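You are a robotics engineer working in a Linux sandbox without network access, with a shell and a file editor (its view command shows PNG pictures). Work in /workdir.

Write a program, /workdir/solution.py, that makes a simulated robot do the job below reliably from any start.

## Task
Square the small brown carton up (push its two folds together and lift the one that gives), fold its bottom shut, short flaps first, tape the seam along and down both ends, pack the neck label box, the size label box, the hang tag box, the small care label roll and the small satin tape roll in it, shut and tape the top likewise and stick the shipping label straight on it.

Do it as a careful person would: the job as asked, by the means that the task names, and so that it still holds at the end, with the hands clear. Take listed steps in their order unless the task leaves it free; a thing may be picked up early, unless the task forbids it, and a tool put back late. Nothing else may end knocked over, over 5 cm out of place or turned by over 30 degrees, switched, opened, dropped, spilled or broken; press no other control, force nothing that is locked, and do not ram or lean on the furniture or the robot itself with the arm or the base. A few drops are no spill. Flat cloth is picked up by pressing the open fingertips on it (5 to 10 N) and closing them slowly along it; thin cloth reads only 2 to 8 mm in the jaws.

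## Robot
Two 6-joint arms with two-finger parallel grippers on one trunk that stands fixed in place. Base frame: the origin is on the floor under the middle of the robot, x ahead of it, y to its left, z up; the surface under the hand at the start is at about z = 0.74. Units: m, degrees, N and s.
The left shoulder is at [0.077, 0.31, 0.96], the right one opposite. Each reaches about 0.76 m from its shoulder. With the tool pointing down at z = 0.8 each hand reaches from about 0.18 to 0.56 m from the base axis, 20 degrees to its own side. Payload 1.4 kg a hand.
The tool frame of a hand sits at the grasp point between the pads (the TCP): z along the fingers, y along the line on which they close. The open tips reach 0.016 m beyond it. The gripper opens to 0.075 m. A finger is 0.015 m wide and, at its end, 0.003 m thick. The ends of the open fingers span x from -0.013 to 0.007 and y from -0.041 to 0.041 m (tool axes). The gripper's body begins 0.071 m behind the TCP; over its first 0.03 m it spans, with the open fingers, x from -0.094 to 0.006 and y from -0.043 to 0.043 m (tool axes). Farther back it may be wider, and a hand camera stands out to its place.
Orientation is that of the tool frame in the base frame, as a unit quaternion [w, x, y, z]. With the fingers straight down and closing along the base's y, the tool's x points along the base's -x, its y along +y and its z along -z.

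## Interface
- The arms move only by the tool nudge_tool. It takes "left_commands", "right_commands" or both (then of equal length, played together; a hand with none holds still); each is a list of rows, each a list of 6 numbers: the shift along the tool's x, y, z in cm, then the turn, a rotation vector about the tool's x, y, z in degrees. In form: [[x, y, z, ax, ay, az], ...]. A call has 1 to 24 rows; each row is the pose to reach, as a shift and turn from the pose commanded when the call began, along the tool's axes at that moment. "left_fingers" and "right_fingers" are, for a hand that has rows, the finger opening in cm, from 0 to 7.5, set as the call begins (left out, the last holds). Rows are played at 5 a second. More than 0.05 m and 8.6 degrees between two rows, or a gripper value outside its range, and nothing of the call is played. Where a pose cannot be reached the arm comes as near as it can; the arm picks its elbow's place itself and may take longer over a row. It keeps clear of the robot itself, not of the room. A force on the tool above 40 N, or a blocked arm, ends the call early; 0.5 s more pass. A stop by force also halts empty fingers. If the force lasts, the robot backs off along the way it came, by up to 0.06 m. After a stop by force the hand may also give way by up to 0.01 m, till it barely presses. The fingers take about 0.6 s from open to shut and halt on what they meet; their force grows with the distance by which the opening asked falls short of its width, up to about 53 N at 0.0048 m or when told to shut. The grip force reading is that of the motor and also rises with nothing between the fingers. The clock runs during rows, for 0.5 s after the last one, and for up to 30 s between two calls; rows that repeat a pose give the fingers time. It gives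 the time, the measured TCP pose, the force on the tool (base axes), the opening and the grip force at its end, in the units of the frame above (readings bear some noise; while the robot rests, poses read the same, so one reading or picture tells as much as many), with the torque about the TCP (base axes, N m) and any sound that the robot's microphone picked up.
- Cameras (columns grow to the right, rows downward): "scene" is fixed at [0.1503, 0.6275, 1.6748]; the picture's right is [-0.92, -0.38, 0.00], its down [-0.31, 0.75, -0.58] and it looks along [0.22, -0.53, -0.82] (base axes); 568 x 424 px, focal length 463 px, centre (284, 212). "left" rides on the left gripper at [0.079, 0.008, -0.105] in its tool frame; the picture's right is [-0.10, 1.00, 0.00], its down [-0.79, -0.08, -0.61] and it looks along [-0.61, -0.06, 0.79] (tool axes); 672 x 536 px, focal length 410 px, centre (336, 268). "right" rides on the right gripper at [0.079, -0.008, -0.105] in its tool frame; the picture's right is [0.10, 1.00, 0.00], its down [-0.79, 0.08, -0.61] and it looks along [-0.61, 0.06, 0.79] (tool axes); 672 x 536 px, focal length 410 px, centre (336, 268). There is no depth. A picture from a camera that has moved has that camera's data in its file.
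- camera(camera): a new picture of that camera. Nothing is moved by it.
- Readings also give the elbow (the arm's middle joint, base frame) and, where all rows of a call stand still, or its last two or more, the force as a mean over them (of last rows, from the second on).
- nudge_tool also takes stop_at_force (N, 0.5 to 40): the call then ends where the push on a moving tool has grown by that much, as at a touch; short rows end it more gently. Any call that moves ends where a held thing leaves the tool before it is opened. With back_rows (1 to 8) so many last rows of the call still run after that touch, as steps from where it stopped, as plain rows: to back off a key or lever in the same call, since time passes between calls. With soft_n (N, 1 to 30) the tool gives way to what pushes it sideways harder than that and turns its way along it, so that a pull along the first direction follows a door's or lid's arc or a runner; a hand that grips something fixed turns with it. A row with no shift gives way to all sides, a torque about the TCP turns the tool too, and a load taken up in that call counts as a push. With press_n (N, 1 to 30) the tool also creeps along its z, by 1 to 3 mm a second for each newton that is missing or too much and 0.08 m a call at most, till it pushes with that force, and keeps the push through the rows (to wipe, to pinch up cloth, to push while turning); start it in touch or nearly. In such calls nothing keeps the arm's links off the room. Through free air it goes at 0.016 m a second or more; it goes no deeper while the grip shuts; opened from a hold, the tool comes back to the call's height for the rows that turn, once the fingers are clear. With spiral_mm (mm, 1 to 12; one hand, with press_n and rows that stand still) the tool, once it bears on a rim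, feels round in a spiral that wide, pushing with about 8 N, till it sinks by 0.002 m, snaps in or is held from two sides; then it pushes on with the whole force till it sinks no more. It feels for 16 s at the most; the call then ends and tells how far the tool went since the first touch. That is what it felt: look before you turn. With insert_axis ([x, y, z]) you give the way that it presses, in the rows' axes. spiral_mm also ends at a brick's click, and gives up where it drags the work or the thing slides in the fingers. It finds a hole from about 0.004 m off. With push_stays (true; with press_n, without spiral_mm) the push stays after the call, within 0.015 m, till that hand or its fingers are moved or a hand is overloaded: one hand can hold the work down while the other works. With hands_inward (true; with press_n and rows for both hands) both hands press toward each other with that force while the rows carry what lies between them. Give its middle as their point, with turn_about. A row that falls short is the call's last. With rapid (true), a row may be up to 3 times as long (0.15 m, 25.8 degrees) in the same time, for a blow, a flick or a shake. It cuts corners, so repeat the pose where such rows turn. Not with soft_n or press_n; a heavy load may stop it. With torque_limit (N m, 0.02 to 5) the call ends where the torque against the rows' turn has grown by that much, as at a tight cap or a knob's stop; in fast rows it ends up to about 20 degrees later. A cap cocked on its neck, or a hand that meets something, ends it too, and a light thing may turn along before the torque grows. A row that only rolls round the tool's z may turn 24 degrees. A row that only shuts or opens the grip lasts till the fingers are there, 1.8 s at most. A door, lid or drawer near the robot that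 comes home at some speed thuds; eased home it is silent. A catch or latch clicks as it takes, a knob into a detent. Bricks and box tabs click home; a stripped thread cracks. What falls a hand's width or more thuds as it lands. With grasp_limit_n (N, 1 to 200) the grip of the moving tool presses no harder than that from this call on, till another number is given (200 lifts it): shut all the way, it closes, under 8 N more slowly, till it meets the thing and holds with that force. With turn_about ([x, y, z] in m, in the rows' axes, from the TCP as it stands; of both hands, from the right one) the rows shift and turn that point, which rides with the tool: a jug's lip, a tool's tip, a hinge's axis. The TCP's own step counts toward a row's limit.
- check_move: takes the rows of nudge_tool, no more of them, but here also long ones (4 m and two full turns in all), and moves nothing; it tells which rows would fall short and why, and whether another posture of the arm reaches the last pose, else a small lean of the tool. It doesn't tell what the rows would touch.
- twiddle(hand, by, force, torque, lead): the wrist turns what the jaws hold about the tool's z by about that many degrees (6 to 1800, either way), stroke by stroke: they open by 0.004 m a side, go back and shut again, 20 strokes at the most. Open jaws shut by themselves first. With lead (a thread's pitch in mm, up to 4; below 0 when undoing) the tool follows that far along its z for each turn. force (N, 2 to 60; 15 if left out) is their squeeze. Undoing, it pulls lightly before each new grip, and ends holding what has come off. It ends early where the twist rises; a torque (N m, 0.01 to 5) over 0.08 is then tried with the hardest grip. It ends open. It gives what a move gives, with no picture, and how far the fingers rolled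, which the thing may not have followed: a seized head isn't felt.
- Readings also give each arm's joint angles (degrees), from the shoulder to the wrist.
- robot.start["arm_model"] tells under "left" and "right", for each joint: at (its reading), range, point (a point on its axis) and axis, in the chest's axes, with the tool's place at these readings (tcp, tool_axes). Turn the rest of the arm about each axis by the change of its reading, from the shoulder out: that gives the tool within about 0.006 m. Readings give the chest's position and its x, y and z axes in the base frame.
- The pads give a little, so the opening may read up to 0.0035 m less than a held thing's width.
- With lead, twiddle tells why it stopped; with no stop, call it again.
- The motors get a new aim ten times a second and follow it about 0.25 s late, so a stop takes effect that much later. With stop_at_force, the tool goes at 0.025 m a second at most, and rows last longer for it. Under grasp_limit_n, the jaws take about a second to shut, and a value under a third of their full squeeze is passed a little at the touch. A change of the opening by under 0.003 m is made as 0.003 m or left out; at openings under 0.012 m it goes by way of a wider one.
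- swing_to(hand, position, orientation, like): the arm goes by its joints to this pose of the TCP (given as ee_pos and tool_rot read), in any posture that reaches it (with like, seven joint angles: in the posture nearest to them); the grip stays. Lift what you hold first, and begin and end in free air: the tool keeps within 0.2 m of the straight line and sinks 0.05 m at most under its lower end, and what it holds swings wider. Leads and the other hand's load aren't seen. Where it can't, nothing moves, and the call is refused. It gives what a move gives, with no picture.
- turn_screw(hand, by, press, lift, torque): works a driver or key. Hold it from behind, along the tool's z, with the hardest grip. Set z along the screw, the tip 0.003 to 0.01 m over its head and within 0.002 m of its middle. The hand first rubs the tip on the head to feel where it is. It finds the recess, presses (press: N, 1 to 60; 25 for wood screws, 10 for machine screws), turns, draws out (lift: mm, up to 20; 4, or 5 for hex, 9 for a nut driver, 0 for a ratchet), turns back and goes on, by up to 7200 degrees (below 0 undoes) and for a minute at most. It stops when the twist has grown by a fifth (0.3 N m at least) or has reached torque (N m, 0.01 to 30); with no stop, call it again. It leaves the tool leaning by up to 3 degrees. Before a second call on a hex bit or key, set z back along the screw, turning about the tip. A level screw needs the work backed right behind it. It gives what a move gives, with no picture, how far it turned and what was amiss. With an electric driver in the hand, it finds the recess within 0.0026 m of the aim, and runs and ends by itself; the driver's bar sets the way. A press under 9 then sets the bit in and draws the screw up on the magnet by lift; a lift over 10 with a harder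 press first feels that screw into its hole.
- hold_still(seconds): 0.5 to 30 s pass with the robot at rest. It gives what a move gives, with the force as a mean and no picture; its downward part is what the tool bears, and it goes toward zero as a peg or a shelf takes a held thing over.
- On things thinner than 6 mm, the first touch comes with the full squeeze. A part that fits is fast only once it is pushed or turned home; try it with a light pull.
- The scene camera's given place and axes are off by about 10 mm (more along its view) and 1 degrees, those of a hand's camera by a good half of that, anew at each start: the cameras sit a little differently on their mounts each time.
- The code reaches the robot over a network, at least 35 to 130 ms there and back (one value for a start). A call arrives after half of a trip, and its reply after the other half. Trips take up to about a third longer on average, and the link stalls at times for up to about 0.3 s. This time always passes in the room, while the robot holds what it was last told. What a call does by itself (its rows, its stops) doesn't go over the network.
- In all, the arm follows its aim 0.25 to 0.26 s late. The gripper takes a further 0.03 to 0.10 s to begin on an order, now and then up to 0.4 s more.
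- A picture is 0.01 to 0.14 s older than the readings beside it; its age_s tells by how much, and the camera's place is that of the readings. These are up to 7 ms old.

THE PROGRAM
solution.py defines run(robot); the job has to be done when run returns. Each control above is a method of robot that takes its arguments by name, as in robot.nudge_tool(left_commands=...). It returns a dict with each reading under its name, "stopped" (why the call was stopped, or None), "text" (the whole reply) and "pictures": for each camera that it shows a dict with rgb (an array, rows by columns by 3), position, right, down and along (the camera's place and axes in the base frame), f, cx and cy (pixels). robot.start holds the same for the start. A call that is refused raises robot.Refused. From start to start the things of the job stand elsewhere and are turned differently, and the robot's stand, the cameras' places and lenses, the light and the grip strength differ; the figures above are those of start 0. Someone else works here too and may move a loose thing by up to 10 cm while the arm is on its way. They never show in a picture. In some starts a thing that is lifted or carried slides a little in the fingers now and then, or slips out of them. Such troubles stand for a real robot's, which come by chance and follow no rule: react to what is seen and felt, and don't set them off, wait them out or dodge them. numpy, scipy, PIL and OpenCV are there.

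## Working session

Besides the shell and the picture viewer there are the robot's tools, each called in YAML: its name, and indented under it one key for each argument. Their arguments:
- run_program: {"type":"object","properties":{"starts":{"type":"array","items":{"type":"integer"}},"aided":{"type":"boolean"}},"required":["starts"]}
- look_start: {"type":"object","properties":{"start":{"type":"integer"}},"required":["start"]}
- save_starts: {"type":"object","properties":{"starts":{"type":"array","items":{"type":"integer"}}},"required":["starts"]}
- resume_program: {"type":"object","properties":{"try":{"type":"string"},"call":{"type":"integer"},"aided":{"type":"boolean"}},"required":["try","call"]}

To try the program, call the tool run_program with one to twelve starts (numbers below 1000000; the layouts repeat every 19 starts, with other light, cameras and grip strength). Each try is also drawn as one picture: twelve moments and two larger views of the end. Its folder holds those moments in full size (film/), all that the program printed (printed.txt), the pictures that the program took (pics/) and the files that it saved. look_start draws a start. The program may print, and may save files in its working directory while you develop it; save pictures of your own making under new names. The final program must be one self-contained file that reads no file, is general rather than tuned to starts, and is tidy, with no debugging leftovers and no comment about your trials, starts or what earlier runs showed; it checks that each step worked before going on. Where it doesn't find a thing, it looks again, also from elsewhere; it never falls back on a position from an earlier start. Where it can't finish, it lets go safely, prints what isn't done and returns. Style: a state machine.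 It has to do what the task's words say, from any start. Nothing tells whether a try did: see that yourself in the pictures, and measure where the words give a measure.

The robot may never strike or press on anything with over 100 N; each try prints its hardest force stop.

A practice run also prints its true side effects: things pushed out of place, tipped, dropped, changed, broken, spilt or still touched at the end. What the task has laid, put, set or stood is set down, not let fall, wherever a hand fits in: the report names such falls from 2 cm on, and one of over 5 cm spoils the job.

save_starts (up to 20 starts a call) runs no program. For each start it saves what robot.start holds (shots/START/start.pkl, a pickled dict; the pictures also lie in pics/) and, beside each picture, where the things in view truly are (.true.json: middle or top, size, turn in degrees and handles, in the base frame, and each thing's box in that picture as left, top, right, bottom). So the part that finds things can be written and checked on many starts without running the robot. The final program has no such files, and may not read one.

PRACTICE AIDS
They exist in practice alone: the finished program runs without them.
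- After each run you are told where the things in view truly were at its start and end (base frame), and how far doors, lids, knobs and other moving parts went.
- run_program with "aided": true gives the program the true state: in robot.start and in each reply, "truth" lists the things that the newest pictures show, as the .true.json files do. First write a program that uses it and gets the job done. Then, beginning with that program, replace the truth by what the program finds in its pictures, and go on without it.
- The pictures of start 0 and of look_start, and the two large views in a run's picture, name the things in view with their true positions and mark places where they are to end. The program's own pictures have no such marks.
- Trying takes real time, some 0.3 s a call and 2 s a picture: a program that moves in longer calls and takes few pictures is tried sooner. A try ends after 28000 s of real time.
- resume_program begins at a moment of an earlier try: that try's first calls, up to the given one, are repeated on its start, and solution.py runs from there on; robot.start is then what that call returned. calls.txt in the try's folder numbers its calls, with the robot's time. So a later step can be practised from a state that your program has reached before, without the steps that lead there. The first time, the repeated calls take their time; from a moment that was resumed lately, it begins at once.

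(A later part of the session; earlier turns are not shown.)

```bash
cd /workdir && python dev/ov.py 080_3:73 080_3:75 080_3:78 080_3:84; grep -n "class Label" -A48 src/e_models.py; sed -n '/^class Evidence/,/^def calibrate/p' src/g_fitting.py; grep -h "shipping label" runs/080*/log.txt runs/077*/log.txt | grep -o " f[a-z]* q[0-9.]*" | tr '\n' ' '
```

```text
207:class Label(Thing):
208-    """The shipping label; x runs from the end that overhangs the feeder to the end that lies on it."""
209-    z: float = TABLE + 0.075
210-    name, colour, supports = 'shipping label', Colour.WHITE, (Feeder, Carton)
211-
212-    @property
213-    def frame(self):
214-        return pose(rot_z(self.yaw), (self.x, self.y, self.z))
215-
216-    def boxes(self):
217-        return [block((-0.0513, -0.033, 0), (0.0513, 0.033, 0), self.frame)]
218-
219-
220-@dataclass(frozen=True)
221-class Board(Thing):
222-    """The instruction board, which leans back along x from the middle of its foot."""
223-    name, colour, other_colours, period = 'board', Colour.WHITE, ~Colour.WHITE, 360
224-
225-    def marks(self):
226-        return [corners(self.slab(0.003))]
227-
228-    def boxes(self):
229-        return [self.slab(0.15)]
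230-
231-    def turns(self, point):
232-        return azimuth(point) + np.arange(-40, 41, 20)
233-
234-    def slab(self, thickness):
235-        return block((0, -0.213, 0), (thickness, 0.213, 0.341), self.frame @ pose(rot(EY, 29.7), ZERO))
236-
237-
238-class Scene(dict):
239-    """The things on the table by name, as they were last seen or left."""
240-
241-    def note(self, thing):
242-        self[thing.name] = thing
243-        return thing
244-
245-    def others(self, *things):
246-        return [other for other in self.values() if all(other.name != thing.name for thing in things)]
247-
248-    def boxes(self, *without):
249-        return [box for other in self.others(*without) for box in other.boxes()]
class Evidence:
    """What one picture says about a thing: 1 where it shows it, -1 where it does not, 0 where it cannot tell."""

    def __init__(self, view, thing, others=()):
        self.view = view
        hiding = [solid for other in others if not isinstance(other, thing.supports) for solid in other.solids()]
        unknown = ~view.clear | view.cover(hiding, 3)
        wanted = view.has(thing.colour) & ~unknown
        if isinstance(thing, Label):
            wanted = closed(wanted)
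        else:
            unknown |= view.has(Colour.DARK)
        if isinstance(thing, (Good, Board)):
            wanted = filled(wanted)
        self.score = np.where(wanted, 1, np.where(unknown, 0, -1)).astype(np.int8)
        self.coarse = cv2.resize(self.score.astype(np.float32), None, fx=0.5, fy=0.5, interpolation=cv2.INTER_AREA)

    def amount(self, point, radius):
        """How many pixels show the colour near a point."""
        return (self.view.cover([point + radius * SPHERE]) & (self.score > 0)).sum()

    def overlap(self, solids):
        mask = silhouette([self.view.pixels(solid) for solid in solids], 0.5)
        return cv2.mean(self.coarse, mask)[0] * cv2.countNonZero(mask)

    def edges(self, solids, camera, reach):
        """Samples of the model's outline that the picture could show, and the nearest edge to each."""
        pixels = [project(camera, self.view.focal, solid) for solid in solids]
        flat, samples, first = np.vstack(pixels), [], 0
        for own in pixels:
            hull = cv2.convexHull(own.astype(np.float32), returnPoints=False).ravel() + first
            for i, j in zip(hull, np.roll(hull, -1)):
                count = int(min(math.dist(flat[i], flat[j]), 900) / 6 + 0.7)
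                samples += [(i, j, (k + 0.5) / count) for k in range(count)]
            first += len(own)
        i, j, t = np.reshape(samples, (-1, 3)).T
        i, j, t = i.astype(int), j.astype(int), t[:, None]
        way = flat[j] - flat[i]
        at, normal = flat[i] + way * t, unit(way[:, ::-1] * (1, -1))
        outer = lookup(silhouette(pixels), at[:, None] + normal[:, None] * vec(2, 4)[:, None]).max(1) == 0
        offsets = np.arange(-reach - 4, reach + 5)
        profile = lookup(self.score, at[:, None] + normal[:, None] * offsets[:, None]).astype(int)
        windows = np.lib.stride_tricks.sliding_window_view(profile, 9, axis=1)
        step = windows @ (0, 1, 1, 1, 0, -1, -1, -1, -1)
        best = np.argmax(np.where(step >= 5, step - 0.2 * np.abs(offsets[4:-4]), -99), axis=1)
        found = outer & (step.max(1) >= 5)
        testable = outer & (found | np.all(profile[:, reach:reach + 9:4] != 0, axis=1))
        near = at[found] + normal[found] * offsets[4:-4][best[found], None]
        return Edges(i[found], j[found], t[found], normal[found], self.sharpened(near, normal[found]), testable.sum())

    def sharpened(self, pixels, normals):
        """Moves each point along its normal to where the colour is halfway between inside and outside."""
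        if not len(pixels):
            return pixels
        places = (pixels[:, None] + normals[:, None] * np.linspace(-3.5, 3.5, 15)[:, None]).astype(np.float32)
        colours = cv2.remap(self.view.rgb, places[..., 0], places[..., 1], cv2.INTER_LINEAR).astype(float)
        colours -= 0.8 * colours.mean(2, keepdims=True)
        inside, outside = colours[:, :3].mean(1, keepdims=True), colours[:, -3:].mean(1, keepdims=True)
        share = ((colours - outside) * (inside - outside)).sum(2) / (((inside - outside) ** 2).sum(2) + 1)
        return pixels + normals * (np.clip(share, 0, 1).sum(1, keepdims=True) / 2 - 3.75)


@dataclass
class Edges:
    """Edge points of a picture, each tied to a place between two corners of the model."""
    first: np.ndarray
    second: np.ndarray
    share: np.ndarray
    normals: np.ndarray
    pixels: np.ndarray
    testable: int

    def misses(self, corner_pixels):
        a, b = corner_pixels[self.first], corner_pixels[self.second]
        return ((a + (b - a) * self.share - self.pixels) * self.normals).sum(1)


STAGES = ((18, 7.0), (9, 3.5), (5, 2.0), (3, 1.2))


def adjust(misses, x, scale):
    """Robust least squares for unknowns whose prior is zero with unit spread; also what the data tell of them."""
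    for _ in range(3):
        r = misses(x)
        J = np.column_stack([(misses(x + 1e-3 * e) - r) / 1e-3 for e in np.eye(len(x))])
        weights = 1 / ((1 + (r / scale) ** 2) * scale) ** 2
        information = J.T @ (J * weights[:, None])
        x = x - np.linalg.solve(information + np.eye(len(x)), J.T @ (weights * r) + x)
    return x, information


def varied(thing, spreads, x):
    return replace(thing, **{key: getattr(thing, key) + spread * float(v)
                             for (key, spread), v in zip(spreads.items(), x)})


def search(thing, evidence, spreads):
    """The nearby state of a thing that covers most of its colour and least else, and that cover."""
    def cost(x):
        solids = varied(thing, spreads, x).marks()
        return -sum(item.overlap(solids) for item in evidence) / size + 0.01 * x @ x

    size = 1 + sum(item.view.cover(thing.marks()).sum() for item in evidence) / 4
    count = len(spreads)
    simplex = np.vstack([np.zeros(count), np.eye(count)]) - 0.3
    result = minimize(cost, simplex[0], method='Nelder-Mead',
                      options={'initial_simplex': simplex, 'xatol': 0.04, 'fatol': 0.004, 'maxfev': 50 * count})
    return varied(thing, spreads, result.x), -result.fun * size


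def refine(thing, evidence, spreads, start=None):
    """Fits a thing's outline to the edges; also the share of the outline that then lies on an edge."""
    def misses(x):
        points = varied(thing, spreads, x).points()
        slips = 1.5 * x[len(spreads):].reshape(-1, 2)
        return np.concatenate([found.misses(item.view.pixels(points) + slip)
                               for item, found, slip in zip(evidence, edges, slips)])

    x = np.r_[[(getattr(start or thing, key) - getattr(thing, key)) / spread for key, spread in spreads.items()],
              np.zeros(2 * len(evidence))]
    for reach, scale in STAGES:
        solids = varied(thing, spreads, x).marks()
        edges = [item.edges(solids, item.view.camera, reach + 2) for item in evidence]
        x = adjust(misses, x, scale)[0]
    ranges = [math.dist(item.view.camera[:3, 3], thing.at(0, 0, 0)) for item in evidence]
    tolerance = np.repeat(np.maximum(2, 0.7 / np.array(ranges)), [len(found.first) for found in edges])
    matched = (np.abs(misses(x)) < tolerance).sum()
    return varied(thing, spreads, x), matched / (8 + sum(found.testable for found in edges))


def fit(thing, views, spreads, others=()):
    """The state of a thing as the views show it, and how well it then matches them (0 to 1)."""
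    def matters(other, view):
        nearer = math.dist(other.at(0, 0, 0), view.camera[:3, 3]) < math.dist(thing.at(0, 0, 0), view.camera[:3, 3])
        return nearer or (other.colour | other.other_colours) & thing.colour

    evidence = [Evidence(view, thing, [other for other in others if matters(other, view)]) for view in views]
    return refine(thing, evidence, spreads, search(thing, evidence, spreads)[0])


# --------------------------------------------------------------------------------------------- calibration

ARM_SPREADS = np.r_[1, 1, 1.5, 3.5, 3.5, 3.5, [0.01] * 3, [0.6] * 3, [0.006] * 3, [0.7] * 3]
SIGHTING_SPREADS = vec(0.03, 0.03, 0.03, 6, 6, 6)
SIGHTING_NOISE = vec(0.0006, 0.0006, 0.0006, 0.12, 0.12, 0.12)
TIP_CORNER = vec(0.005, 0.0025, 0.017)


def nudge(x):
    return pose(turned(x[3:6]), x[:3])


def sighting(view, carton, roughly):
    """The camera's pose in the frame of the flat carton, with the weights of its six errors, or None."""
    evidence = Evidence(view, carton)
    if roughly:
        carton = search(carton, [evidence], {'x': 0.04, 'y': 0.04, 'yaw': 6})[0]
    solids, points, x = carton.solids(), carton.points(), np.zeros(6)

    def misses(y):
        return edges.misses(project(view.camera @ nudge(y * SIGHTING_SPREADS), view.focal, points))

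    for reach, scale in STAGES:
        edges = evidence.edges(solids, view.camera @ nudge(x * SIGHTING_SPREADS), reach)
        x, information = adjust(misses, x, scale)
    if (np.abs(misses(x)) < 1.5).sum() < max(50, 0.65 * edges.testable):
        return None
    spread = np.linalg.inv(information + 1e-3 * np.eye(6)) * np.outer(SIGHTING_SPREADS, SIGHTING_SPREADS)
    weights = np.linalg.cholesky(np.linalg.inv(spread + np.diag(SIGHTING_NOISE ** 2))).T
    return view, inverse(carton.frame) @ view.camera @ nudge(x * SIGHTING_SPREADS), weights


def fingertip_pixels(arm, views):
    """Where the open fingertips are in the picture: they stay grey while table and carton pass behind."""
    tint = np.mean([np.abs(view.rgb[..., 0].astype(np.float32) - view.rgb[..., 2]) for view in views], 0)
    tint, found = cv2.GaussianBlur(tint, (0, 0), 1.0), []
    for side in (1, -1):
        corner = (TIP_CORNER + EY * views[0].width / 2) * (1, side, 1)
        column, row = project(arm.lens, arm.focal, corner[None])[0].astype(int)
        window = tint[row - 45:row + 70, column - 60:column + 60]
        grey = (window < (np.percentile(window, 3) + np.median(window)) / 2).astype(np.uint8)
        _, labels, stats, _ = cv2.connectedComponentsWithStats(cv2.morphologyEx(grey, cv2.MORPH_OPEN, disc(1)))
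        if len(stats) > 1:
            rows, columns = np.nonzero(labels == 1 + np.argmax(stats[1:, 4]))
            if rows.min() > 3:
                found.append((corner, vec(column - 60 + columns[rows < rows.min() + 3].mean(),
                                          row - 45 + rows.min() - 0.5)))
    return found


def calibrate(arms, views, carton):
 find q0.84  find q0.90  find q0.92  fit q0.90  fit q0.90  find q0.89  find q0.83  fit q0.40  find q0.00  fit q0.42  find q0.00  find q0.57  find q0.00  find q0.65  find q0.13  find q0.00  find q0.00  find q0.68  find q0.00  find q0.00  find q0.00  find q0.00  find q0.00  find q0.00  find q0.00  find q0.24  find q0.00  fit q0.00  find q0.52  fit q0.00  find q0.38  fit q0.91  fit q0.91  fit q0.90  find q0.93  fit q0.90  fit q0.90  find q0.74  find q0.43  find q0.87  find q0.90  find q0.85  find q0.94  find q0.84  fit q0.00  find q0.00  fit q0.67  fit q0.90  find q0.57  find q0.49  find q0.47  find q0.47  find q0.36  find q0.00  find q0.62  find q0.49  find q0.47  find q0.45  find q0.53  find q0.49  find q0.48  find q0.46  find q0.18  find q0.35  find q0.51  find q0.00  find q0.05  find q0.00  find q0.28  find q0.39  find q0.35  find q0.27  find q0.64  find q0.33  find q0.67  find q0.48  find q0.47  find q0.48  find q0.75  find q0.92  fit q0.00  find q0.00  fit q0.00  find q0.00  find q0.00  find q0.00  find q0.00  find q0.25  find q0.00  find q0.00  find q0.00  find q0.00  find q0.00  find q0.00  find q0.00  find q0.00  find q0.00  fit q0.00  find q0.00  fit q0.00  find q0.00  fit q0.78  fit q0.78  fit q0.90  find q0.90  find q0.72  find q0.88  find q0.87 
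```

View /workdir/tmp/m.png

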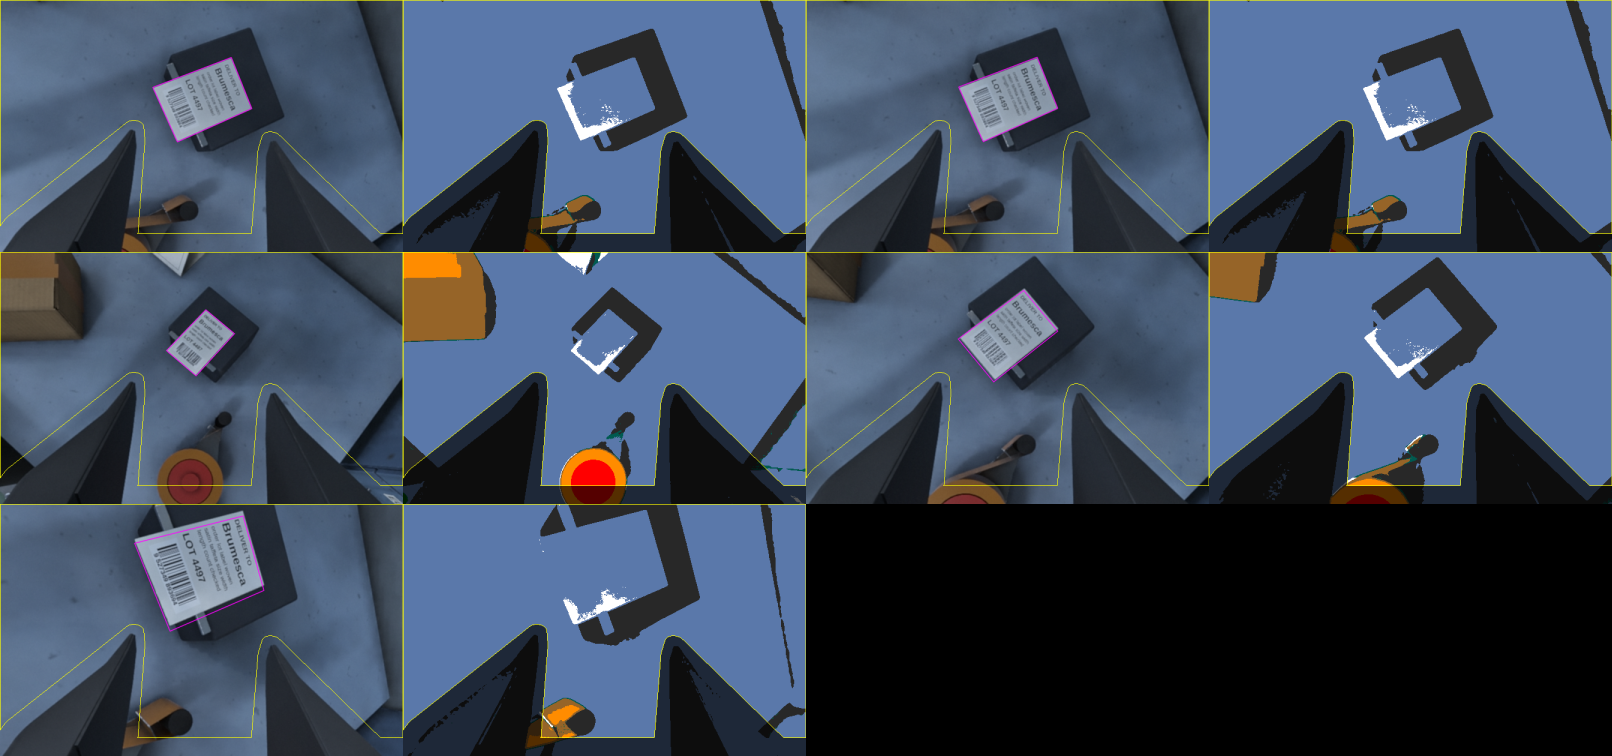

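```bash
cd /workdir && wc -l src/*.py && cat solution.py
```

```text
   179 src/a_geometry.py
   207 src/b_arm.py
   163 src/c_planning.py
   137 src/d_rig.py
   249 src/e_models.py
   159 src/f_vision.py
   247 src/g_fitting.py
   231 src/h_eyes.py
   307 src/i_handling.py
   271 src/j_layout.py
   574 src/k_job.py
  2724 total
import sys; sys.path.insert(0,'/workdir/dev')
import harness
from harness import *
def run(robot):
    job=harness.run(robot,resume=('080_start9',18),until='tape'); spy=job.rig.robot
    left,right,carton=job.left,job.right,job.carton
    gun=job.eyes.look(job.scene['tape gun'],[right]); T=gun.frame@TAPING_GRIP
    job.move({right:raised(T,.06)},.05)
    job.play(right.to(raised(T,.025),T)); job.play(right.stay(5,grip=0.0),grasp_limit_n=200)
    right.held,right.load,job.taken[right]=GUN_BALLS,GUN_LOAD,(gun,T)
    spy.camera(camera='right')
    job.play(right.to(raised(T,.05))); spy.camera(camera='right'); gunshow(job,'lifted')
    job.move({right:taping_pose(carton,*TAPE_START[0,:3])},past=[gun]); spy.camera(camera='right'); gunshow(job,'hanging')
    job.catch_tape(); spy.camera(camera='right'); gunshow(job,'caught')
```

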